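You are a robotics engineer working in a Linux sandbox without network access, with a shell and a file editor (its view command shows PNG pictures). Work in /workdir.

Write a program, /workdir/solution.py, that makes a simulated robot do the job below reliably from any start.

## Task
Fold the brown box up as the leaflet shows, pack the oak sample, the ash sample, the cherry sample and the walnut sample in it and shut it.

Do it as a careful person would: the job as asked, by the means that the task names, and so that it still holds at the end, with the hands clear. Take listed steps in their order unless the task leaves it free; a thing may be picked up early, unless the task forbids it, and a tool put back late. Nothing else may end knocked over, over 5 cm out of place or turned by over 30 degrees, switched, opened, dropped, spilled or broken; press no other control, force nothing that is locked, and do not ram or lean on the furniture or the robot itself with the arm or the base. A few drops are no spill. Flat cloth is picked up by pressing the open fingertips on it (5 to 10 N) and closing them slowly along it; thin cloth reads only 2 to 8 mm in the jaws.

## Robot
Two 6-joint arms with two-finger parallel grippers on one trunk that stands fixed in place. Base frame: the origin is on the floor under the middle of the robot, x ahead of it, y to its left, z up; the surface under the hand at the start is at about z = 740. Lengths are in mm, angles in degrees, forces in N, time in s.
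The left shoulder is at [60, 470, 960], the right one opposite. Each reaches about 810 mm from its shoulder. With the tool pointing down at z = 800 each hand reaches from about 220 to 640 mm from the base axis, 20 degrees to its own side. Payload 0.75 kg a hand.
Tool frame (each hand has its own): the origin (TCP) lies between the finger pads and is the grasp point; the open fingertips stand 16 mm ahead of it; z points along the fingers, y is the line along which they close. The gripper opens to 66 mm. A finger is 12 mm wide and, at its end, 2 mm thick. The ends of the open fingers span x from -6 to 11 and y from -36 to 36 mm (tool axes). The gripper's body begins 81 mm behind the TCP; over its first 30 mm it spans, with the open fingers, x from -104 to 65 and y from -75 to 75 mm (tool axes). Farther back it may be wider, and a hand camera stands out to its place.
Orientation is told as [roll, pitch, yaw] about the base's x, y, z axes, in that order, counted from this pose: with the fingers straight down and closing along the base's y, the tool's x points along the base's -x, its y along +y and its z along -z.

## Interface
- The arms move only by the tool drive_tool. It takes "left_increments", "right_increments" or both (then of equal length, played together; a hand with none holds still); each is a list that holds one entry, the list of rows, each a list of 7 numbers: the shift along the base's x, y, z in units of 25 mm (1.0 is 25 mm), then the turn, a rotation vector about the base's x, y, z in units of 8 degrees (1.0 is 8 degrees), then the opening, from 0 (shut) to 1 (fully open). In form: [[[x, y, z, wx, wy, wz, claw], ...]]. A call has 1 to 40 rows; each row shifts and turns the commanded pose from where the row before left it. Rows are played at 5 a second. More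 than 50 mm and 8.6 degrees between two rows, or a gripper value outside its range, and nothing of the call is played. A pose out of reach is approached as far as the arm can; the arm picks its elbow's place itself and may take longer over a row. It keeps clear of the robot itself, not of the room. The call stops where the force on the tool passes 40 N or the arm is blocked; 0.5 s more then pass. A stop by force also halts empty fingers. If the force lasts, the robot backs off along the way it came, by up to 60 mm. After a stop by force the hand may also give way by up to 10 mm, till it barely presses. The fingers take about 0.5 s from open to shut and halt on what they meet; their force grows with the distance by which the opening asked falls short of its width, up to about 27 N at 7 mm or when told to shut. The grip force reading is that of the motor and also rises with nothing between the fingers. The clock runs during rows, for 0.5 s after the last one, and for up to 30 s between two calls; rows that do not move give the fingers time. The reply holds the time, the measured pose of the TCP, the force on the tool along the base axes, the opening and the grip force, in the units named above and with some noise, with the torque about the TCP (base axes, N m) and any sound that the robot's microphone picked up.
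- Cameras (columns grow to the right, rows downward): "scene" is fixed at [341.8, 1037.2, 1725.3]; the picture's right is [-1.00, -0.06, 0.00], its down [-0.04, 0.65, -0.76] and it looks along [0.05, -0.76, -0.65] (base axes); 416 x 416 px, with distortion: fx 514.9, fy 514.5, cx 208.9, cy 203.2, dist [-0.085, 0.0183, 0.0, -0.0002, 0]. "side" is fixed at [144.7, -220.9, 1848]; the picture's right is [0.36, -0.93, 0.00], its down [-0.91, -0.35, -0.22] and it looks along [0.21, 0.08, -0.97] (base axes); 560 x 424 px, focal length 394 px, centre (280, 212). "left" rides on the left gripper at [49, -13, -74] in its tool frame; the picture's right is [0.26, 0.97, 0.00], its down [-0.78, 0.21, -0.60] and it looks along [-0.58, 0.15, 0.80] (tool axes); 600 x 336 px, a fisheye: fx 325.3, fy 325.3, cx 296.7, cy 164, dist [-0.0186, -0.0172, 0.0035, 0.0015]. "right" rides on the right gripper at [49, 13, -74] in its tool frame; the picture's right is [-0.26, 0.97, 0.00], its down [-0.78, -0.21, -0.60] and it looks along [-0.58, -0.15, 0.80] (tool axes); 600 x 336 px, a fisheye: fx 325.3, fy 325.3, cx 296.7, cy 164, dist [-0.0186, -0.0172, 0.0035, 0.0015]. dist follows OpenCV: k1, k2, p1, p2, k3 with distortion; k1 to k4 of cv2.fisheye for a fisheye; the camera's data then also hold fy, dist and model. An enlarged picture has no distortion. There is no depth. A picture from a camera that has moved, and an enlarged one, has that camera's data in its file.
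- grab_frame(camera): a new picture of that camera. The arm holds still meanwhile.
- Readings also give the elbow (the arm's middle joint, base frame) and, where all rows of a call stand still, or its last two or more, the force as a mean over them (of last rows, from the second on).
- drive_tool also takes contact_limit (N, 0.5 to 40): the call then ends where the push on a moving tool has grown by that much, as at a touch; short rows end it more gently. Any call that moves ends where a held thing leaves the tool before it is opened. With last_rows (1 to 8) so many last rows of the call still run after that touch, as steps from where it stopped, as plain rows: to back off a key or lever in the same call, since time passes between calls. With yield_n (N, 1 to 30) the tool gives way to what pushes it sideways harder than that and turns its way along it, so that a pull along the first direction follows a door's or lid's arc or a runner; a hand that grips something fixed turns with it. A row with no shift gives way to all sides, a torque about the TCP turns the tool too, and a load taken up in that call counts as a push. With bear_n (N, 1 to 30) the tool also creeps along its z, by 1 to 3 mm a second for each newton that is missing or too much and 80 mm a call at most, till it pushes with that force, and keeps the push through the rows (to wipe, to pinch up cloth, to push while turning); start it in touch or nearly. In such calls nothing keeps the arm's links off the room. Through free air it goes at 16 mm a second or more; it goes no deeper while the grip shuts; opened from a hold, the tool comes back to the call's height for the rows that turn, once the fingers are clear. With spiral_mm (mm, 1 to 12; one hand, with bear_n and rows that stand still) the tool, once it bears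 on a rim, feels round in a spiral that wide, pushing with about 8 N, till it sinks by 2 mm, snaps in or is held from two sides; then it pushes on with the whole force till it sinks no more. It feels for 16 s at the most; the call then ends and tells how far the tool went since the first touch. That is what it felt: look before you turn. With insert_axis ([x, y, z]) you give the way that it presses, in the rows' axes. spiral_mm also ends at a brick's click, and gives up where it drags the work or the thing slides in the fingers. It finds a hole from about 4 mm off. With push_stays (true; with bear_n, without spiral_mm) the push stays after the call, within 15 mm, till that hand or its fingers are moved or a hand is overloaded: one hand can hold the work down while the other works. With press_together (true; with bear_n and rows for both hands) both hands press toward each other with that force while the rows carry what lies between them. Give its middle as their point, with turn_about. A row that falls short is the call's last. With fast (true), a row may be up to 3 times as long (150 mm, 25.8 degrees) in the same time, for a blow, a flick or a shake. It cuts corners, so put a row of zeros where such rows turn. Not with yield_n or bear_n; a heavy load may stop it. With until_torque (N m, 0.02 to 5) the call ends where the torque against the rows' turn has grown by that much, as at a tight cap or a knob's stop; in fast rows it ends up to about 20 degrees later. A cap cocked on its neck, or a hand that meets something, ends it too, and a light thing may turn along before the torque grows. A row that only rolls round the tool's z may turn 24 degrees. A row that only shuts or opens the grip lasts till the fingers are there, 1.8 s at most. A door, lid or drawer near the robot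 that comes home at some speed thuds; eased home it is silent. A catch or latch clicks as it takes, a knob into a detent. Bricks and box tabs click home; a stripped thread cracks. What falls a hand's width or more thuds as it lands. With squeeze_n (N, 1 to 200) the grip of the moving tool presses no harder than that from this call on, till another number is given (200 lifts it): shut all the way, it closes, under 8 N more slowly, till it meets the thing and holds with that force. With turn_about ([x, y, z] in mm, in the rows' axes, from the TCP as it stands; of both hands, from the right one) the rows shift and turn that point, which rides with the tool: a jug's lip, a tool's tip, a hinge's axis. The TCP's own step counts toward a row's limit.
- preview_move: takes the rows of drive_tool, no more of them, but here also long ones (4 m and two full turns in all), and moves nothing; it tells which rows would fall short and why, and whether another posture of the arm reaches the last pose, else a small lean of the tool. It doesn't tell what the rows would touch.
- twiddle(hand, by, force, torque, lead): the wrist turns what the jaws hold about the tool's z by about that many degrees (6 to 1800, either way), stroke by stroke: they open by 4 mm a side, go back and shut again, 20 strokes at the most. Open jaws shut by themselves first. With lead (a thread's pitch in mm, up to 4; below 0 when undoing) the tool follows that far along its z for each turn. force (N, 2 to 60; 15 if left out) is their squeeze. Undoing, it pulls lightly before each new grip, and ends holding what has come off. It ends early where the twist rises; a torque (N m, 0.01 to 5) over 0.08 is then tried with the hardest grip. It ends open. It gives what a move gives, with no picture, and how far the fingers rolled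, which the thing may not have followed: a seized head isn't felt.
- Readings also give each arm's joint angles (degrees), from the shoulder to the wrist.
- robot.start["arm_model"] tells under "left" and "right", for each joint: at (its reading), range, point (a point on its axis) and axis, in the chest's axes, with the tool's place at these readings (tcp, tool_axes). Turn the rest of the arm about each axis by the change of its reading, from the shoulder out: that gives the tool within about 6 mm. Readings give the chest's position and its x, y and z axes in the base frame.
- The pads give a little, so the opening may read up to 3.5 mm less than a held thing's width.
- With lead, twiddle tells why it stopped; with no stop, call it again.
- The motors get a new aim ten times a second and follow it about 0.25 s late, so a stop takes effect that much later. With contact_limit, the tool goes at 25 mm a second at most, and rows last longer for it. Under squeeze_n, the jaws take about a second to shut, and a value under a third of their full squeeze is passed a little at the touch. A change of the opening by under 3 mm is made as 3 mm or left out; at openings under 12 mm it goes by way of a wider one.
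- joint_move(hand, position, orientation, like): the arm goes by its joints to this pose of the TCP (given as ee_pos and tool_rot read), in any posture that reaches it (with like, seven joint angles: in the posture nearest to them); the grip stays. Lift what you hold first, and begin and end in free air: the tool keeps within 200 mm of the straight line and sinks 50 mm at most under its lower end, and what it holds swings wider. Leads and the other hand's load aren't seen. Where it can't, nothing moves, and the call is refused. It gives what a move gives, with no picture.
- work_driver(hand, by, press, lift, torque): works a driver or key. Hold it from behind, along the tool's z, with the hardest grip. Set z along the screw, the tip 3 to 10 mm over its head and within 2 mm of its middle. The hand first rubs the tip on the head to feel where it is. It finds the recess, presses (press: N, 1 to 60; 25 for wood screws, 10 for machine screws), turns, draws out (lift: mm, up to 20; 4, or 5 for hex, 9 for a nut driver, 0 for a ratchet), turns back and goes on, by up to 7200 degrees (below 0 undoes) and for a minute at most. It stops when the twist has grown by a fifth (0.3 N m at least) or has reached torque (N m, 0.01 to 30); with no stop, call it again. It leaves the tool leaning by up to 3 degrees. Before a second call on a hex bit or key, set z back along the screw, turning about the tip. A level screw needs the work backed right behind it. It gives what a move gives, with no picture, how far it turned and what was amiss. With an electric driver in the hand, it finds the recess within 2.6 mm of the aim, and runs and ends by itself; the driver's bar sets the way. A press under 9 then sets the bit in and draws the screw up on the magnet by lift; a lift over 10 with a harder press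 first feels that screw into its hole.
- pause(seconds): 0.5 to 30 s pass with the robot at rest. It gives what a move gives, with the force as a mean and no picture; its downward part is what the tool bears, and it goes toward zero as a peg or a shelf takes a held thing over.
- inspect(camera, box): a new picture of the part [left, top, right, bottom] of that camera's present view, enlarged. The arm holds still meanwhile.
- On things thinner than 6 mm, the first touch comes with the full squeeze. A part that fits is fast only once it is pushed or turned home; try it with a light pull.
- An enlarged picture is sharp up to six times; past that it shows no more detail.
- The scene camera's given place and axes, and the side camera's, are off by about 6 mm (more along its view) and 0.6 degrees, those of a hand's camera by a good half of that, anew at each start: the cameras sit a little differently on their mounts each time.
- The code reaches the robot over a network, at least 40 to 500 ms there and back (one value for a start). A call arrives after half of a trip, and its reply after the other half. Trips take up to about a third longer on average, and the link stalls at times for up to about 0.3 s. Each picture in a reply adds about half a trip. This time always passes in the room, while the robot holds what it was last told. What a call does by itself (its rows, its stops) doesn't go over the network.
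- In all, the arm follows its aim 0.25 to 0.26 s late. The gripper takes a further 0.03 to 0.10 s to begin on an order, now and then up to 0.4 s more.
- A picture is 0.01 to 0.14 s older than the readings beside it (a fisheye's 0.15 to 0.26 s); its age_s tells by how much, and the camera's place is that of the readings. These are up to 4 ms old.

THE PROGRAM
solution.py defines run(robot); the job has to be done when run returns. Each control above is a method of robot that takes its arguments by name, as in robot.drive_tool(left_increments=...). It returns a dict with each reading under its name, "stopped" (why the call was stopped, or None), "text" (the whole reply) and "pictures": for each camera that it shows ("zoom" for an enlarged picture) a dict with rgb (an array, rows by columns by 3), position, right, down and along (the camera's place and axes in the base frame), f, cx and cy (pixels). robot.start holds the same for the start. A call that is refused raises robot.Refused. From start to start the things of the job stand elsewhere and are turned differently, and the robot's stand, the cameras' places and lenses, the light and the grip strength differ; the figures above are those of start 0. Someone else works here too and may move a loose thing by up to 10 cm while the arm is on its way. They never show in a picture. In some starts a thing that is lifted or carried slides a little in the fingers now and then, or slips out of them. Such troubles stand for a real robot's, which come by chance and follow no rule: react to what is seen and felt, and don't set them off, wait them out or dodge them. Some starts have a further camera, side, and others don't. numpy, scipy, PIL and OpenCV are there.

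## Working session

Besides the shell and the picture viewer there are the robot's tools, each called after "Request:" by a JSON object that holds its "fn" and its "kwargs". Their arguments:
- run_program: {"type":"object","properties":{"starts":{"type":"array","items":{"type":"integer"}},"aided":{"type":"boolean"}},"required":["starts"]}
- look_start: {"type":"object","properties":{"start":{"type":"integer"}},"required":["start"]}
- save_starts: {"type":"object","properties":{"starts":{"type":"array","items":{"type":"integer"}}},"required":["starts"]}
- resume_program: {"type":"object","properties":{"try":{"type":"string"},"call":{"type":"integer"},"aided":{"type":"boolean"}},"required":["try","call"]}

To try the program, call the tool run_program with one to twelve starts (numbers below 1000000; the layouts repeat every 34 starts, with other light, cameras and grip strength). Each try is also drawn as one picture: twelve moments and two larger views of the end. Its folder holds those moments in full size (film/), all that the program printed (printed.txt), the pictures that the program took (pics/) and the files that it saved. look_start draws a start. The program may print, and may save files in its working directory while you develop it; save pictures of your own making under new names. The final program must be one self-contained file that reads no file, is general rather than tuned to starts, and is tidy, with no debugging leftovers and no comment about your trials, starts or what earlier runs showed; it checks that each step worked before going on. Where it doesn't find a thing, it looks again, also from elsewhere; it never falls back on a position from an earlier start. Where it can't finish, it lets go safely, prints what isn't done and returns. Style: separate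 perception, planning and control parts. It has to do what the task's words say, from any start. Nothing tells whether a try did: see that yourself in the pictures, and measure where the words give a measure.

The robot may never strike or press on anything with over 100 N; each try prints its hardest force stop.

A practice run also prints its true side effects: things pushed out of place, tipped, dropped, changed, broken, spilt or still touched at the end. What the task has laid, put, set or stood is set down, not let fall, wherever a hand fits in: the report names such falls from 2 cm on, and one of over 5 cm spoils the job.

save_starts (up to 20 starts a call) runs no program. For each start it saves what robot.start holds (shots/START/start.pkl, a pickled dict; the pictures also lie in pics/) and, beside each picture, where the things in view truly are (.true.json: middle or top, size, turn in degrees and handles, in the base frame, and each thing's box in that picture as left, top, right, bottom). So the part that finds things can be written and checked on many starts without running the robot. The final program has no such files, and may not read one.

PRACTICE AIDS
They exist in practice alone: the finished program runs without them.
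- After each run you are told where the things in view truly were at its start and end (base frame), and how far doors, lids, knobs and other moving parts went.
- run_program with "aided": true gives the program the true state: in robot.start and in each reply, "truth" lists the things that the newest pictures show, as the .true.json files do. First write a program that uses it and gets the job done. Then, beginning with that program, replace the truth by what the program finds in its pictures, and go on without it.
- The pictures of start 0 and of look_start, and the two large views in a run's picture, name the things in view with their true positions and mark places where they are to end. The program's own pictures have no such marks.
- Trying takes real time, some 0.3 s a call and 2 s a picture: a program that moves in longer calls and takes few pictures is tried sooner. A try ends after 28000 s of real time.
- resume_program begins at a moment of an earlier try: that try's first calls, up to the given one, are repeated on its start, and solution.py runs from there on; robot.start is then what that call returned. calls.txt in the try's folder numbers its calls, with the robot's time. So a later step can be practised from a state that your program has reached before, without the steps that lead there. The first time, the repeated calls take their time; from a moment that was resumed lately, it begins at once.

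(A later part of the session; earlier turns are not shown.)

```bash
cd /workdir && wc -l src/*.py exp/*.py
```

```text
   12 src/00_head.py
  172 src/10_geometry.py
  238 src/20_vision.py
  217 src/40_planning.py
  144 src/50_control.py
   29 exp/dev.py
   59 exp/dry.py
   40 exp/e1.py
   22 exp/e10.py
   25 exp/e11.py
   10 exp/e12.py
   29 exp/e13.py
   12 exp/e14.py
   18 exp/e15.py
    8 exp/e16.py
    4 exp/e17.py
    3 exp/e18.py
   13 exp/e19.py
   20 exp/e2.py
    4 exp/e20.py
    3 exp/e20d.py
    7 exp/e21.py
   17 exp/e3.py
   20 exp/e4.py
   14 exp/e5.py
   22 exp/e6.py
   28 exp/e7.py
   24 exp/e8.py
   34 exp/e9.py
  130 exp/lib0.py
   55 exp/lib1.py
   10 exp/mk.py
   13 exp/mont.py
   28 exp/pnp.py
  140 exp/steps.py
   15 exp/t.py
 1639 total
```

```bash
cd /workdir && cat src/00_head.py src/10_geometry.py src/20_vision.py
```

```text
"""Fold a roll-end mailer box from its flat blank, pack four wood samples in it and shut it.

Lengths are in mm, angles in degrees. The parts are: geometry, perception, planning, control and the job.
"""
import math
import re

import cv2
import numpy as np
from scipy.optimize import least_squares
from scipy.spatial.transform import Rotation


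# ======================================================================================
# Geometry
# ======================================================================================

TABLE_Z = 740.0
X, Y, Z = np.eye(3)


def vec(*values):
    return np.array(values, float)


def unit(v):
    v = np.asarray(v, float)
    return v / np.linalg.norm(v)


def turn(axis, degrees):
    """Rotation matrix about an axis."""
    x, y, z = unit(axis)
    k = np.array([[0, -z, y], [z, 0, -x], [-y, x, 0]])
    a = math.radians(degrees)
    return np.eye(3) + math.sin(a) * k + (1 - math.cos(a)) * k @ k


def turn_by(rotvec):
    return Rotation.from_rotvec(rotvec, degrees=True).as_matrix()


def turn_between(start, end):
    """Rotation vector that takes one orientation to another."""
    return Rotation.from_matrix(end @ start.T).as_rotvec(degrees=True)


def wrap(degrees):
    return (degrees + 180.0) % 360.0 - 180.0


class Pose:
    """A rigid placement: position p and axes R."""

    def __init__(self, p=(0, 0, 0), R=np.eye(3)):
        self.p = np.array(p, float)
        self.R = np.array(R, float)

    def __matmul__(self, other):
        if isinstance(other, Pose):
            return Pose(self.p + self.R @ other.p, self.R @ other.R)
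        return np.asarray(other, float) @ self.R.T + self.p

    def inverse(self):
        return Pose(-self.R.T @ self.p, self.R.T)

    def shifted(self, by):
        return Pose(self.p + by, self.R)

    @property
    def yaw(self):
        return math.degrees(math.atan2(self.R[1, 0], self.R[0, 0]))


def nudged(pose, by):
    """The pose shifted by the first three numbers and turned about its own origin by the last three."""
    return Pose(pose.p + by[:3], turn_by(by[3:]) @ pose.R)


def on_table(x, y, yaw):
    return Pose((x, y, TABLE_Z), turn(Z, yaw))


# The box's frame lies under the middle of its floor: y toward the lid, z up.
CARD = 3.0
FLOOR_X, FLOOR_Y, WALL, LID = 86.5, 91.6, 50.0, 173.0
SAMPLE = vec(66, 46, 20)


def _whole(half):
    return half + [(-x, y) for x, y in reversed(half)]


def _panels():
    """name: (parent, point on the crease, crease's axis, outline on the flat blank)"""
    panels = {
        "floor": (None, (0, 0), X, _whole([(86.5, -91.6), (86.5, 91.6)])),
        "front": ("floor", (0, -91.6), -X, _whole([(88.5, -142.0), (88.5, -97.0), (86.5, -91.6)])),
        "top": ("front", (0, -141.6), -X, _whole([(84.3, -148.5), (84.8, -141.6)])),
        "inner": ("top", (0, -148.5), -X, _whole([(29, -196.6), (33, -199.6), (62, -199.6), (66, -196.6),
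                                                   (80.5, -196.6), (84.2, -148.5)])),
        "back": ("floor", (0, 91.6), X, _whole([(86.8, 91.6), (86.8, 141.6)])),
        "lid": ("back", (0, 141.6), X, _whole([(83, 141.6), (83, 314.6)])),
        "flap": ("lid", (0, 314.6), X, _whole([(77.5, 314.6), (65.4, 356.2)])),
    }
    for s, tag in ((1, "+"), (-1, "-")):
        def flip(points):
            return [(s * x, y) for x, y in points][::s]
        panels["side" + tag] = ("floor", (s * 86.5, 0), -s * Y,
                                flip([(86.5, -88.2), (137, -88.2), (137, 88.2), (86.5, 88.2)]))
        panels["front ear" + tag] = ("side" + tag, (s * 112, -88.2), -X,
                                     flip([(90.3, -148), (124.5, -148), (135.1, -128.5), (135.1, -88.2), (90.3, -88.2)]))
        panels["back ear" + tag] = ("side" + tag, (s * 112, 88.2), X,
                                    flip([(90.2, 88.2), (135, 88.2), (135, 125), (125, 145), (90.2, 145)]))
        panels["wing" + tag] = ("lid", (s * 82, 228), -s * Y,
                                flip([(82, 147.5), (90.8, 149.7), (97.5, 154), (107.5, 164.5), (116.4, 178),
                                      (124.2, 193.6), (124.2, 291.2), (82, 308.6)]))
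    return panels


PANELS = _panels()


def panel_poses(angles):
    """For each panel, the pose that takes its place on the flat blank to its place at these crease angles."""
    poses = {}
    for name, (parent, point, axis, _) in PANELS.items():
        if parent is None:
            poses[name] = Pose()
            continue
        R = turn(axis, angles.get(name, 0.0))
        crease = vec(*point, CARD / 2)
        poses[name] = poses[parent] @ Pose(crease - R @ crease, R)
    return poses


# The arms: waist, shoulder, elbow, forearm roll, wrist pitch, wrist roll.
SHOULDER = {"left": vec(60, 470, 960), "right": vec(60, -470, 960)}
SENSE = {"left": -1.0, "right": 1.0}
UPPER_ARM, FOREARM, HAND = vec(60, 0, 300), 300.0, 200.0
JOINT_RANGE = np.array([[-175, 175], [-104, 70], [2, 178], [-175, 175], [-105, 126], [-175, 175]], float)
WRIST_TO_TOOL = np.array([[0, 0, 1], [0, 1, 0], [-1, 0, 0.0]])
TOOL_DOWN = np.diag([-1.0, 1.0, -1.0])
OPENING, TIP = 66.0, 16.5


def arm_chain(hand, q):
    """Tool pose, joint axes and points on them at joint angles q."""
    s = SENSE[hand]
    waist = turn(Z, s * q[0])
    elbow = SHOULDER[hand] + waist @ turn(Y, q[1]) @ UPPER_ARM
    forearm = waist @ turn(Y, q[1] + q[2] - 90)
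    wrist = elbow + forearm[:, 0] * FOREARM
    rolled = forearm @ turn(X, s * q[3])
    R = rolled @ turn(Y, q[4]) @ turn(X, s * q[5]) @ WRIST_TO_TOOL
    axes = np.array([s * Z, waist[:, 1], waist[:, 1], s * forearm[:, 0], rolled[:, 1], s * R[:, 2]])
    points = np.array([SHOULDER[hand], SHOULDER[hand], elbow, wrist, wrist, wrist])
    return Pose(wrist + R[:, 2] * HAND, R), axes, points


def arm_joints(hand, tool):
    """Joint angles (elbow up, wrist bent down) for a tool pose, or None if it is out of reach."""
    s = SENSE[hand]
    w = tool.p - HAND * tool.R[:, 2] - SHOULDER[hand]
    upper, d = np.linalg.norm(UPPER_ARM), np.linalg.norm(w)
    if not 60 < d < upper + FOREARM - 0.5:
        return None
    azimuth, rise = math.degrees(math.atan2(w[1], w[0])), math.asin(w[2] / d)
    a = math.acos((upper ** 2 + d * d - FOREARM ** 2) / (2 * upper * d))
    b = math.acos((FOREARM ** 2 + d * d - upper ** 2) / (2 * FOREARM * d))
    shoulder = 90 - math.degrees(rise + a + math.atan2(UPPER_ARM[0], UPPER_ARM[2]))
    pitch = math.degrees(b - rise)
    m = (turn(Z, azimuth) @ turn(Y, pitch)).T @ tool.R @ WRIST_TO_TOOL.T
    bend = math.degrees(math.acos(min(1.0, max(-1.0, m[0, 0]))))
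    roll, spin = math.degrees(math.atan2(m[1, 0], -m[2, 0])), math.degrees(math.atan2(m[0, 1], m[0, 2]))
    return vec(s * azimuth, shoulder, pitch + 90 - shoulder, s * roll, bend, s * spin)


def tool_axes(along, closing):
    """Tool orientation with the fingers along one direction, closing as nearly as can be along another."""
    z = unit(along)
    y = unit(closing - z * np.dot(closing, z))
    return np.column_stack([np.cross(y, z), y, z])


# ======================================================================================
# Perception
# ======================================================================================

class View:
    """A picture with its camera: pose has the picture's right, down and viewing direction as axes."""

    def __init__(self, picture, name, joints=None):
        self.name, self.joints = name, joints
        self.rgb = np.asarray(picture["rgb"])
        axes = np.column_stack([picture["right"], picture["down"], picture["along"]]).astype(float)
        u, _, vt = np.linalg.svd(axes)
        self.pose = Pose(picture["position"], u @ vt)
        self.focal = vec(picture["f"], picture.get("fy", picture["f"]))
        self.centre = vec(picture["cx"], picture["cy"])
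        self.dist = picture.get("dist")
        self.fisheye = picture.get("model") == "fisheye"
        self.size = vec(self.rgb.shape[1], self.rgb.shape[0])
        self.colour = cv2.GaussianBlur(self.rgb.astype(np.float32), (0, 0), 0.7)

    def project(self, points, pose=None):
        """Pixels of base-frame points; points outside the lens's field come out far off the picture."""
        pose = pose or self.pose
        c = (np.asarray(points, float) - pose.p) @ pose.R
        if self.fisheye:
            r = np.maximum(np.hypot(c[..., 0], c[..., 1]), 1e-9)
            t = np.arctan2(r, c[..., 2])
            valid = t < 1.3
            bent = t * (1 + sum(k * t ** (2 * i + 2) for i, k in enumerate(self.dist)))
            n = c[..., :2] * (bent / r)[..., None]
        else:
            n = c[..., :2] / np.maximum(c[..., 2:], 1e-6)
            r2 = np.minimum((n * n).sum(-1), 4.0)
            valid = (c[..., 2] > 1) & (r2 < 1.2)
            if self.dist is not None:
                k1, k2, p1, p2, k3 = self.dist
                x, y = n[..., 0], n[..., 1]
                g = 1 + r2 * (k1 + r2 * (k2 + r2 * k3))
                n = np.stack([x * g + 2 * p1 * x * y + p2 * (r2 + 2 * x * x),
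                              y * g + p1 * (r2 + 2 * y * y) + 2 * p2 * x * y], -1)
        return np.where(valid[..., None], n * self.focal + self.centre, -1e4)

    def contains(self, pixels, margin=1.0):
        return ((pixels >= margin) & (pixels <= self.size - margin)).all(-1)

    def sample(self, pixels):
        """Colours at pixels (rows x columns x 2); black outside the picture."""
        p = (pixels - 0.5).astype(np.float32)
        return cv2.remap(self.colour, p[..., 0], p[..., 1], cv2.INTER_LINEAR, borderMode=cv2.BORDER_CONSTANT)


def blueness(colour):
    """About 0.4 on the blue table, 0 on grey or black things and -0.25 on card, in light and shade alike."""
    return (colour[..., 2] - colour[..., 0]) / (colour[..., 2] + colour[..., 0] + 25.0)


def table_like(colour):
    return (blueness(colour) > 0.13) & (colour[..., 2] > 40)


def card_like(colour):
    return (blueness(colour) < -0.07) & (colour[..., 0] > 50)


def table_grid(step, low=(100, -760), high=(900, 760), z=TABLE_Z):
    xs, ys = np.meshgrid(np.arange(low[0], high[0], step), np.arange(low[1], high[1], step), indexing="ij")
    return np.stack([xs, ys, np.full(xs.shape, float(z))], -1)


def find_blank(views, step=5.0):
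    """Rough pose of the flat blank: its shape is matched to a top view made of all pictures."""
    grid = table_grid(step, (-300, -1000), (1100, 1000), TABLE_Z + CARD)
    card = np.zeros(grid.shape[:2], np.float32)
    table = np.zeros_like(card)
    for view in views:
        colour = view.sample(view.project(grid))
        card += card_like(colour)
        table += table_like(colour)
    card, table = card / len(views), table / len(views)
    half = int(400 / step)
    best = (-np.inf, None)
    for yaw in range(0, 360, 3):
        shape = np.zeros((2 * half + 1, 2 * half + 1), np.uint8)
        for _, _, _, outline in PANELS.values():
            points = np.array(outline) @ turn(Z, yaw)[:2, :2].T / step + half
            cv2.fillPoly(shape, [np.round(points[:, ::-1] * 16).astype(np.int32)], 1, shift=4)
        rim = (cv2.dilate(shape, np.ones((9, 9))) - shape).astype(np.float32)
        score = cv2.matchTemplate(card - table, shape.astype(np.float32) - rim, cv2.TM_CCORR)
        _, top, _, (column, row) = cv2.minMaxLoc(score)
        if top > best[0]:
            best = (top, on_table(*grid[row + half, column + half, :2], yaw), top / shape.sum())
    return best[1], best[2]


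def _rim(outline, spacing=4.0):
    """Points round a panel on both its faces, and the way that its edge runs at each."""
    points, runs = [], []
    for a, b in zip(outline, np.roll(outline, -1, 0)):
        count = max(1, int(np.linalg.norm(b - a) / spacing))
        points += [a + (b - a) * i / count for i in range(count)]
        runs += [unit(b - a) * (i > 0) for i in range(count)]
    points, runs = np.array(points), np.column_stack([runs, np.zeros(len(runs))])
    return np.array([np.column_stack([points, np.full(len(points), z)]) for z in (0, CARD)]), np.array([runs, runs])


RIMS = {name: _rim(np.array(panel[3], float)) for name, panel in PANELS.items()}


def silhouette(view, camera, angles, scale=1, panels=PANELS):
    """Mask of the box in a picture; the camera's pose is given in the box's frame."""
    mask = np.zeros((view.size[::-1] * scale).astype(int), np.uint8)
    poses = panel_poses(angles)
    for name in panels:
        pixels = view.project(poses[name] @ RIMS[name][0], camera)
        pixels = pixels[:, (pixels[..., 0] > -1e3).all(0)]
        if pixels.shape[1] > 2:
            pixels = np.round((np.clip(pixels, -3e3, 3e3) * scale - 0.5) * 8).astype(np.int32)
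            for face in (pixels[0], pixels[1], (pixels[0] + pixels[1]) // 2):
                cv2.fillPoly(mask, [np.ascontiguousarray(face)], 1, shift=3)
    return mask


def edge_offsets(view, pixels, normals, reach):
    """How far along its normal each pixel is from a step from card to table, and where there is a clear one."""
    steps = np.arange(-reach - 4, reach + 4.01, 0.5)
    colour = view.sample(pixels[:, None] + steps[None, :, None] * normals[:, None])
    contrast = colour[..., 2] - colour[..., 0]
    inner, outer = slice(0, -12), slice(12, None)
    fits = card_like(colour)[:, inner] & table_like(colour)[:, outer]
    rise = np.where(fits, contrast[:, 8:-4] - contrast[:, 4:-8], -1.0)
    rise = rise * np.exp(-0.5 * (steps[6:-6] / (1.2 * reach)) ** 2)
    index = rise.argmax(1)
    rows = np.arange(len(pixels))
    window = contrast[rows[:, None], index[:, None] + np.arange(13)]
    slope = np.maximum(np.diff(window, axis=1), 0) ** 2 + 1e-6
    offset = steps[index] + 0.25 + 0.5 * (slope @ np.arange(12)) / slope.sum(1)
    return offset, (rise[rows, index] > 4) & view.contains(pixels + offset[:, None] * normals, 4)


def outline_points(view, camera, angles, panels):
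    """Points of these panels that lie on the box's outline in a picture, with pixels and outward normals."""
    poses = panel_poses(angles)
    points = np.vstack([(poses[name] @ RIMS[name][0]).reshape(-1, 3) for name in panels])
    runs = np.vstack([RIMS[name][1].reshape(-1, 3) @ poses[name].R.T for name in panels])
    pixels = view.project(points, camera)
    along = view.project(points + runs, camera) - pixels
    length = np.linalg.norm(along, axis=1)
    keep = view.contains(pixels, 8) & (length > 0.05) & (length < 20)
    points, pixels = points[keep], pixels[keep]
    across = along[keep][:, ::-1] * vec(1, -1) / length[keep, None]
    mask = silhouette(view, camera, angles, 3)

    def covered(distance):
        columns, rows = ((pixels + distance * across) * 3).astype(int).T
        return mask[rows, columns] > 0

    ahead = ~covered(0.6) & ~covered(4) & covered(-4)
    behind = ~covered(-0.6) & ~covered(-4) & covered(4)
    across[behind] *= -1
    return points[ahead | behind], pixels[ahead | behind], across[ahead | behind]


def softened(residuals, scale):
    """Residuals whose squares add up to a loss that grows only slowly for outliers."""
    return np.sign(residuals) * np.sqrt(np.log1p((residuals / scale) ** 2))



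class Survey:
    """A Kalman filter over the joints' reading errors, the cameras' mounting errors and the box's place."""

    SLOTS = {"left": slice(0, 12), "right": slice(12, 24), "scene": slice(24, 30), "side": slice(30, 36)}
    BOX = slice(36, 39)
    PICTURE_NOISE = np.diag(vec(0.6, 0.6, 0.6, 0.12, 0.12, 0.12) ** 2)

    def __init__(self):
        arm = [0.8, 0.8, 0.8, 2.0, 2.0, 2.0] + [2.5] * 3 + [0.35] * 3
        fixed = [7.0] * 3 + [0.7] * 3
        self.state = np.zeros(39)
        self.spread = np.diag(np.square(arm * 2 + fixed * 2 + [0.0] * 3))
        self.angles = {}

    @property
    def box(self):
        return on_table(*self.state[self.BOX])

    def offsets(self, hand):
        return self.state[self.SLOTS[hand]][:6]

    def unsettle(self, mm, degrees, box=None):
        """The box may have moved by about so much, from where it was or from a new guess."""
        if box is not None:
            self.state[self.BOX] = (*box.p[:2], box.yaw)
        self.spread[self.BOX, self.BOX] += np.diag(vec(mm, mm, degrees) ** 2)

    def camera(self, view, state=None):
        """Where the camera truly was."""
        errors = (self.state if state is None else state)[self.SLOTS[view.name]]
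        if view.joints is None:
            return nudged(view.pose, errors)
        mount = arm_chain(view.name, view.joints)[0].inverse() @ view.pose
        return arm_chain(view.name, view.joints + errors[:6])[0] @ nudged(mount, errors[6:])

    def camera_in_box(self, view, state=None):
        state = self.state if state is None else state
        return on_table(*state[self.BOX]).inverse() @ self.camera(view, state)

    def absorb(self, view, panels=PANELS):
        """Fits the outline of these panels to a picture and learns from it. Tells whether it fitted."""
        guess = self.camera_in_box(view)
        moved = [self.camera_in_box(view, self.state + 0.01 * e) for e in np.eye(len(self.state))]
        slope = np.array([np.r_[m.p - guess.p, turn_between(guess.R, m.R)] for m in moved]).T / 0.01
        expected = slope @ self.spread @ slope.T + self.PICTURE_NOISE
        root = np.linalg.cholesky(expected)
        x = np.zeros(6)
        for reach in (36, 24, 16, 10, 6, 4, 3):
            points, pixels, normals = outline_points(view, nudged(guess, root @ x), self.angles, panels)
            if len(points) < 25:
                return False
            offset, clear = edge_offsets(view, pixels, normals, reach)
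            if clear.sum() < 25:
                return False
            points, normals, found = points[clear], normals[clear], (pixels + offset[:, None] * normals)[clear]

            def misfit(x):
                gaps = ((view.project(points, nudged(guess, root @ x)) - found) * normals).sum(1)
                return np.r_[0.5 * softened(gaps, max(0.7, reach / 5)), x]

            fit = least_squares(misfit, x, max_nfev=20)
            x = fit.x
        self.quality = (clear.sum(), len(clear), np.median(np.abs(fit.fun[:-6])) * 1.4, np.linalg.norm(x))
        if np.median(np.abs(fit.fun[:-6])) > 0.4 or np.linalg.norm(x) > 7:
            return False
        gain = self.spread @ slope.T @ np.linalg.inv(expected)
        self.state = self.state + gain @ root @ x
        self.spread = self.spread - gain @ (expected - root @ np.linalg.inv(fit.jac.T @ fit.jac) @ root.T) @ gain.T
        return True
```

```bash
cd /workdir && cat src/40_planning.py src/50_control.py
```

```text
# ======================================================================================
# Planning
# ======================================================================================

class Aim:
    """A tool pose with the opening, and a push (base axes, N) that a point of the tool is to exert."""

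    def __init__(self, tool, opening, push=(0, 0, 0), at=(0, 0, TIP)):
        self.tool, self.opening = tool, float(opening)
        self.push, self.at = np.array(push, float), np.array(at, float)

    def copy(self, opening=None, push=None, shift=(0, 0, 0)):
        return Aim(self.tool.shifted(shift), self.opening if opening is None else opening,
                   self.push if push is None else push, self.at)

    def placed(self, frame):
        return Aim(frame @ self.tool, self.opening, frame.R @ self.push, self.at)

    def toward(self, other, t):
        tool = nudged(self.tool, t * np.r_[other.tool.p - self.tool.p, turn_between(self.tool.R, other.tool.R)])
        return Aim(tool, *(a + t * (b - a) for a, b in
                           ((self.opening, other.opening), (self.push, other.push), (self.at, other.at))))


def distance(a, b):
    """How far two tool poses are apart, with a degree counted as a millimetre and a half."""
    return math.hypot(np.linalg.norm(a.p - b.p), 1.5 * np.linalg.norm(turn_between(a.R, b.R)))


def straight(start, aims, speed=1.0):
    """One aim for each row, along straight pieces, with a gentle start and end."""
    aims = [start, *aims]
    lengths = [max(np.linalg.norm(b.tool.p - a.tool.p) / 12, np.linalg.norm(turn_between(a.tool.R, b.tool.R)) / 4,
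                   abs(b.opening - a.opening) / 25, np.linalg.norm(b.push - a.push) / 7, 1e-3) / speed
               for a, b in zip(aims, aims[1:])]
    marks = np.r_[0, np.cumsum(lengths)]
    places = np.interp(eased(marks[-1]) * marks[-1], marks, np.arange(len(aims)))
    return [aims[i].toward(aims[i + 1], s - i) for s in places for i in [min(int(s), len(aims) - 2)]]


def eased(rows):
    """Shares of a way at the end of each row, for a way that takes so many rows at full speed."""
    steps = np.ones(math.ceil(rows) + (rows > 2))
    if rows > 2:
        steps[[0, -1]] = 0.5
    return np.cumsum(steps) / steps.sum()


# Outermost points of the gripper with its cameras, in the tool's frame.
HULL = np.array([(x, s * y, z) for s in (1, -1) for x, y, z in
                 [(6, 36, 17), (-6, 36, 17), (20, 76, -72), (-20, 76, -72), (20, 76, -100), (-20, 76, -100),
                  (65, 28, -66), (65, 28, -88), (-60, 25, -115), (-113, 25, -115), (-113, 25, -158)]], float)


def detour(hand, start, end, clearance=95.0):
    """A way through free air: up, across by the joints and down."""
    def raised(aim):
        return aim.copy(shift=Z * max(0.0, TABLE_Z + clearance - (aim.tool @ HULL)[:, 2].min()), push=(0, 0, 0))

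    first, last = raised(start), raised(end)
    q0, q1 = arm_joints(hand, first.tool), arm_joints(hand, last.tool)
    if q0 is None or q1 is None:
        raise Trouble(f"the {hand} hand has no way to {np.round(end.tool.p)}")
    across = [raised(Aim(arm_chain(hand, q0 + t * (q1 - q0))[0], first.opening + t * (last.opening - first.opening)))
              for t in np.linspace(0, 1, 13)[1:]]
    return straight(start, [first, *across, end], speed=1.8)


def upright(camera_side):
    """Fingers straight down, with the hand's camera toward this side."""
    return np.column_stack([camera_side, np.cross(-Z, camera_side), -Z])


def leaning(R, toward, degrees):
    """The same hand with its upper end leant toward a level direction."""
    return turn(np.cross(Z, toward), degrees) @ R


def fingertip(point, R, opening=0.0, side=None, push=(0, 0, 0)):
    """The aim that puts the shut fingers' tip, or that of the open finger on this side, at a point."""
    at = vec(0, 0 if side is None else np.sign(R[:, 1] @ side) * opening / 2, TIP)
    return Aim(Pose(point - R @ at, R), opening, push, at)


def facing(hand, point, lean=0.0):
    """The arm's easiest orientation at a point, leant toward its shoulder."""
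    back = unit((SHOULDER[hand] - point) * vec(1, 1, 0))
    return leaning(upright(back), back, lean)


def pressing(spot, toward, lean, lift=0.0, press=0.0):
    """Both fingertips on the card at a spot, the hand leaning out of the other's way."""
    R = leaning(upright(Y), toward, lean)
    at = vec(5.5 * toward[1], 0, TIP)
    return Aim(Pose(spot + (CARD + lift) * Z - R @ at, R), 50.0, -press * Z, at)


def crease_moment(angle, length):
    """What it takes, in N mm, to fold a crease of this length to an angle."""
    return 0.8 * length * min(1.0, (angle + 5) / 20)


class Fold:
    """The aims, in the box's frame, that raise a flat panel and fold it over."""

    def __init__(self, name, crease, outward, width, length, R, inset=10.0):
        self.name, self.crease, self.outward, self.R = name, crease, outward, R
        self.width, self.length, self.inset = width, length, inset
        self.span = width + inset - 1

    def nip(self, roll, opening, lift=0.0, out=0.0, press=0.0, inward=0.0):
        """One finger presses inside the crease; the other takes the free edge and rises as the hand rolls."""
        R = leaning(self.R, -self.outward, roll)
        return fingertip(self.crease + (out - self.inset) * self.outward + (CARD + lift) * Z, R, opening,
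                         -self.outward, -press * Z - inward * self.outward)

    def direction(self, angle):
        return self.outward * math.cos(math.radians(angle)) + Z * math.sin(math.radians(angle))

    def foot(self, out, press=0.0, inward=0.0):
        """The outer fingertip on the table, so far beyond the free edge."""
        return fingertip(self.crease + (self.width + out) * self.outward + (press == 0) * 4 * Z, self.R, OPENING,
                         self.outward, -press * Z - inward * self.outward)

    def behind(self, angle, depth=10.0, gap=0.0, effort=1.0):
        """The outer finger lies behind the panel at this angle, its tip so deep below the free edge."""
        normal = self.direction(angle + 90)
        edge = self.crease + CARD / 2 * (Z - normal) + (self.width - 1.5 + gap) * self.direction(angle)
        push = effort * (normal * crease_moment(angle, self.length) / (self.width - depth)
                         - self.direction(angle) * np.interp(angle, (55, 85), (4, 0)))
        return fingertip(edge - depth * self.direction(max(angle, 83.5)), self.R, OPENING, self.outward, push)


def ear_aim(side, end, angle, effort=1.0):
    """A fingertip low down behind the ear of this side (-1, 1) and end of the box, with the ear at this angle."""
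    along, ahead = (turn(Z, side * end * a) @ (end * Y) for a in (angle, angle + 90))
    point = vec(side * 90, end * 88.2, 12 + 13 * max(0.0, -side * along[0])) + 47 * along - CARD / 2 * ahead
    lean = (22 if side > 0 else np.interp(angle, (0, 90), (0, 16))) * end * Y + 12 * side * X * (end * along[1])
    R = leaning(turn(Z, side * end * max(angle, 0) / 2) @ upright(end * Y), lean, np.linalg.norm(lean))
    return fingertip(point, R, 45.0, -ahead, effort * ahead * crease_moment(max(angle, 0), 70) / 47)


def rising(angle):
    """The direction of a panel in front of the box that has been raised to this angle."""
    return vec(0, -math.cos(math.radians(angle)), math.sin(math.radians(angle)))


def on_roll(raised, top, inner, place):
    """A point on the outside of the inner wall, so far from its crease, with the three front creases at these angles."""
    return (vec(0, -FLOOR_Y, CARD / 2) + WALL * rising(raised) + 6.9 * rising(raised + top)
            + place * rising(raised + top + inner) - CARD / 2 * rising(raised + top + inner + 90))


def scooping_aim(R, raised, top, inner, push=0.0, gap=0.0):
    """The outer finger under the inner wall's edge."""
    direction = raised + top + inner
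    tip = on_roll(raised, top, inner, 48 + gap) - 9 * rising(max(direction, 48.5))
    return fingertip(tip, leaning(R, -Y, 35), OPENING, -Y, push * rising(direction + 90))


def rolling_aim(R, raised, top, inner, opening, push=(0, 0), depth=16.0, gap=0.0):
    """The finger on the box's side leads the inner wall's edge: first with its back, then with its tip.

    With no opening given, the other finger lies against the front wall.
    """
    direction = raised + top + inner
    tip = (on_roll(raised, top, inner, 48 + gap) - depth * rising(max(direction, np.interp(direction, (50, 100), (104, 116))))
           - Y * np.interp(direction, (170, 190), (2, 0)))
    if opening is None:
        opening = tip[1] - on_wall(raised, WALL)[1] - 1.5
    return fingertip(tip, leaning(R, -Y, np.interp(direction, (50, 100), (12, 0))), opening, Y, (0, *push))


def on_wall(raised, height):
    """A point on the outside of the front wall."""
    return vec(0, -FLOOR_Y, CARD / 2) + height * rising(raised) - CARD / 2 * rising(raised + 90)


def opening_out(angle):
    """The direction of a panel behind the box that has been raised to this angle."""
    return vec(0, math.cos(math.radians(angle)), math.sin(math.radians(angle)))


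def on_lid(back, lid, place, flap=0.0, down=0.0):
    """A point in the lid so far from its hinge, or from there down the flap, with the creases at these angles."""
    return (vec(0, FLOOR_Y, CARD / 2) + WALL * opening_out(back) + place * opening_out(back + lid)
            + down * opening_out(back + lid + flap))


def lifting_aim(back, opening, gap=0.0):
    """The jaws on the folded flap, with the back wall at this angle."""
    lid = min(back / 2, 9.0)
    along = 64 + 0.6 * (back + lid)
    tip = on_lid(back, lid, LID, along - back - lid, 17 + gap)
    return fingertip(tip, leaning(upright(-X), Y, 90 - along), opening, push=min(back / 10, 1.5) * opening_out(back + lid))


def swinging_aim(angle, flip=1):
    """Both fingertips behind the lid, with the back wall's and the lid's creases together at this angle."""
    back = min(angle, max(0.9 * angle, angle - 10), 90)
    behind = opening_out(angle - 90)
    tip = on_lid(back, angle - back, np.interp(angle, (62, 95, 150), (150, 105, 70))) + CARD / 2 * behind
    R, at = leaning(upright(flip * Y), Y, np.interp(angle, (100, 150), (45, 51))), vec(-5.5 * flip, 0, TIP)
    return Aim(Pose(tip - R @ at, R), OPENING, -behind * np.interp(angle, (10, 30, 95, 150), (0, 0.8, 1.2, 1.7)), at)


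def tucking_aim(ajar, flap, down=28.0, gap=0.0):
    """One fingertip on the lid, which is ajar by this angle, the other so far down the flap, folded to its angle."""
    opening, lid = 52.0, 90 - ajar
    outside = opening_out(lid + flap)
    tip = on_lid(90, lid, LID, flap, down) + CARD / 2 * outside
    drop = (on_lid(90, lid, LID) - tip) @ opening_out(lid) + CARD / 2
    R = leaning(upright(-X), -Y, math.degrees(math.asin(drop / opening)) - ajar)
    push = -opening_out(lid) - outside * np.interp(flap, (45, 90), (0, 125)) / max(down, 24)
    return fingertip(tip + gap * Z, R, opening, -Y, push * (gap == 0))


# ======================================================================================
# Control
# ======================================================================================

class Trouble(Exception):
    """A step did not come off."""


class Arm:
    """One arm. Turns true tool poses into orders that allow for its sag, friction and softness."""

    FRICTION = vec(0.25, 0.66, 0.36, 0.08, 0.0, 0.26)
    GIVE = np.degrees(1 / vec(46, 200, 190, 100, 90, 10.4))
    TRAIL = vec(0.25, 0.0, 0.0, 0.05, 0.45, 0.2)

    def __init__(self, hand, survey, reading):
        self.hand, self.survey = hand, survey
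        self.note(reading)
        self.opening = min(OPENING, self.width)
        self.heading = np.zeros(6)
        self.goal = self.joints
        self.order = self.joints + self.sag(self.joints)
        self.aim = Aim(self.tool, self.opening)

    def note(self, reading):
        R = Rotation.from_euler("xyz", reading[self.hand + "_tool_rot"], degrees=True).as_matrix() @ TOOL_DOWN
        listed = np.delete(np.array(reading[self.hand + "_joint angles"], float), 2)
        exact = arm_joints(self.hand, Pose(reading[self.hand + "_ee_pos"], R))
        self.joints = exact if exact is not None and np.abs(exact - listed).max() < 1 else listed
        self.width = reading[self.hand + "_gripper_width"]
        self.force = np.array(reading[self.hand + "_contact_force"], float)

    @property
    def tool(self):
        return arm_chain(self.hand, self.joints + self.survey.offsets(self.hand))[0]

    def sag(self, q):
        tool, _, points = arm_chain(self.hand, q)
        elbow, wrist, hand = (np.linalg.norm((p - points[0])[:2]) for p in (points[2], points[3], tool @ (-110 * Z)))
        return vec(0, -(0.9 * elbow + 0.9 * wrist + 1.9 * hand) / 1000, -0.2, 0, 0, 0)

    def bend(self, q, aim):
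        """How far beyond the goal the joints have to be told to go, to push as wanted."""
        tool, axes, points = arm_chain(self.hand, q)
        return self.GIVE * (np.cross(axes, (tool @ aim.at - points) / 1000) @ aim.push)

    def solve(self, tool):
        q = arm_joints(self.hand, tool)
        if q is None:
            raise Trouble(f"the {self.hand} hand cannot reach {np.round(tool.p)}")
        return q - self.survey.offsets(self.hand)

    def rows(self, aims):
        """Rows for drive_tool that pass through these aims, one row each."""
        rows = []
        for aim in aims:
            goal = self.solve(aim.tool)
            step = goal - self.goal
            self.heading = np.clip(self.heading + step / 0.15, -1, 1)
            order = goal + self.sag(goal) + self.FRICTION * self.heading + self.bend(goal, aim)
            rows.append(self.row(order + self.TRAIL * step * (aim is not aims[-1]), aim.opening))
            self.goal, self.aim = goal, aim
        return rows

    def row(self, order, opening):
        before, after = arm_chain(self.hand, self.order)[0], arm_chain(self.hand, order)[0]
        shift, spin = after.p - before.p, turn_between(before.R, after.R)
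        share = min(1.0, 49.5 / max(np.linalg.norm(shift), 1e-9), 8.5 / max(np.linalg.norm(spin), 1e-9))
        if share < 1:
            order = arm_joints(self.hand, nudged(before, share * np.r_[shift, spin]))
        self.order, self.opening = order, opening
        return [float(v) for v in (*(share * shift / 25), *(share * spin / 8), np.clip(opening / OPENING, 0, 1))]

    def anchor(self):
        """At rest, the joints show where the standing order truly lies, given that the push is as planned."""
        self.order = self.joints + self.sag(self.joints) + self.FRICTION * self.heading + self.bend(self.joints, self.aim)
        self.goal = self.joints

    def halted(self):
        """After a stop, the arm is told to stay where it stands, and pushes no more."""
        self.heading, self.aim = np.zeros(6), Aim(self.tool, self.opening)
        self.anchor()


class Rig:
    """Both arms and the cameras."""

    def __init__(self, robot):
        self.robot, self.survey = robot, Survey()
        self.arms = {hand: Arm(hand, self.survey, robot.start) for hand in SHOULDER}
        self.reply = robot.start

    def play(self, ways, rest=1, carrying=False, **options):
        """Plays a list of aims for each arm that is to move, together. Tells whether it ran to its end."""
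        count = max(len(aims) for aims in ways.values()) + rest
        ways = {arm: aims + [aims[-1].copy() for _ in range(count - len(aims))] for arm, aims in ways.items()}
        done = 0
        while done < count:
            standing = {arm: arm.aim for arm in self.arms.values() if arm not in ways}
            self.drive({arm: arm.rows(aims[done:done + 40]) for arm, aims in ways.items()}, **options)
            stop = self.stop = self.reply["stopped"]
            if not stop and "out of reach" not in self.reply["text"]:
                done += 40
                continue
            for arm in self.arms.values() if stop else ways:
                arm.halted()
            pressing_on = {arm: arm.rows([aim, aim.copy()]) for arm, aim in standing.items() if stop and aim.push.any()}
            if pressing_on:
                self.drive(pressing_on)
            row = re.search(r"row (\d+)", stop or "")
            if carrying or not row or "left the tool" not in stop:
                return False
            done += max(1, int(row.group(1)) - 1)
        return True

    def drive(self, rows, **options):
        self.reply = self.robot.drive_tool(**{arm.hand + "_increments": [r] for arm, r in rows.items()}, **options)
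        for arm in self.arms.values():
            arm.note(self.reply)

    def move(self, arm, *aims, speed=1.0, **options):
        return self.play({arm: straight(arm.aim, aims, speed)}, **options)

    def settle(self, *arms, within=1.2):
        """Takes out what is left of the error, in free air."""
        for _ in range(3):
            off = [arm for arm in arms if distance(arm.tool, arm.aim.tool) > within]
            if not off:
                return
            for arm in off:
                arm.anchor()
            self.play({arm: [arm.aim] for arm in off})

    def travel(self, goals):
        """Takes hands through free air to these aims."""
        self.play({arm: detour(arm.hand, arm.aim, aim) for arm, aim in goals.items()}, rest=2)
        for arm in goals:
            arm.anchor()

    def look(self, camera):
        picture = self.robot.grab_frame(camera=camera)["pictures"][camera]
        return View(picture, camera, self.arms[camera].joints if camera in self.arms else None)
```

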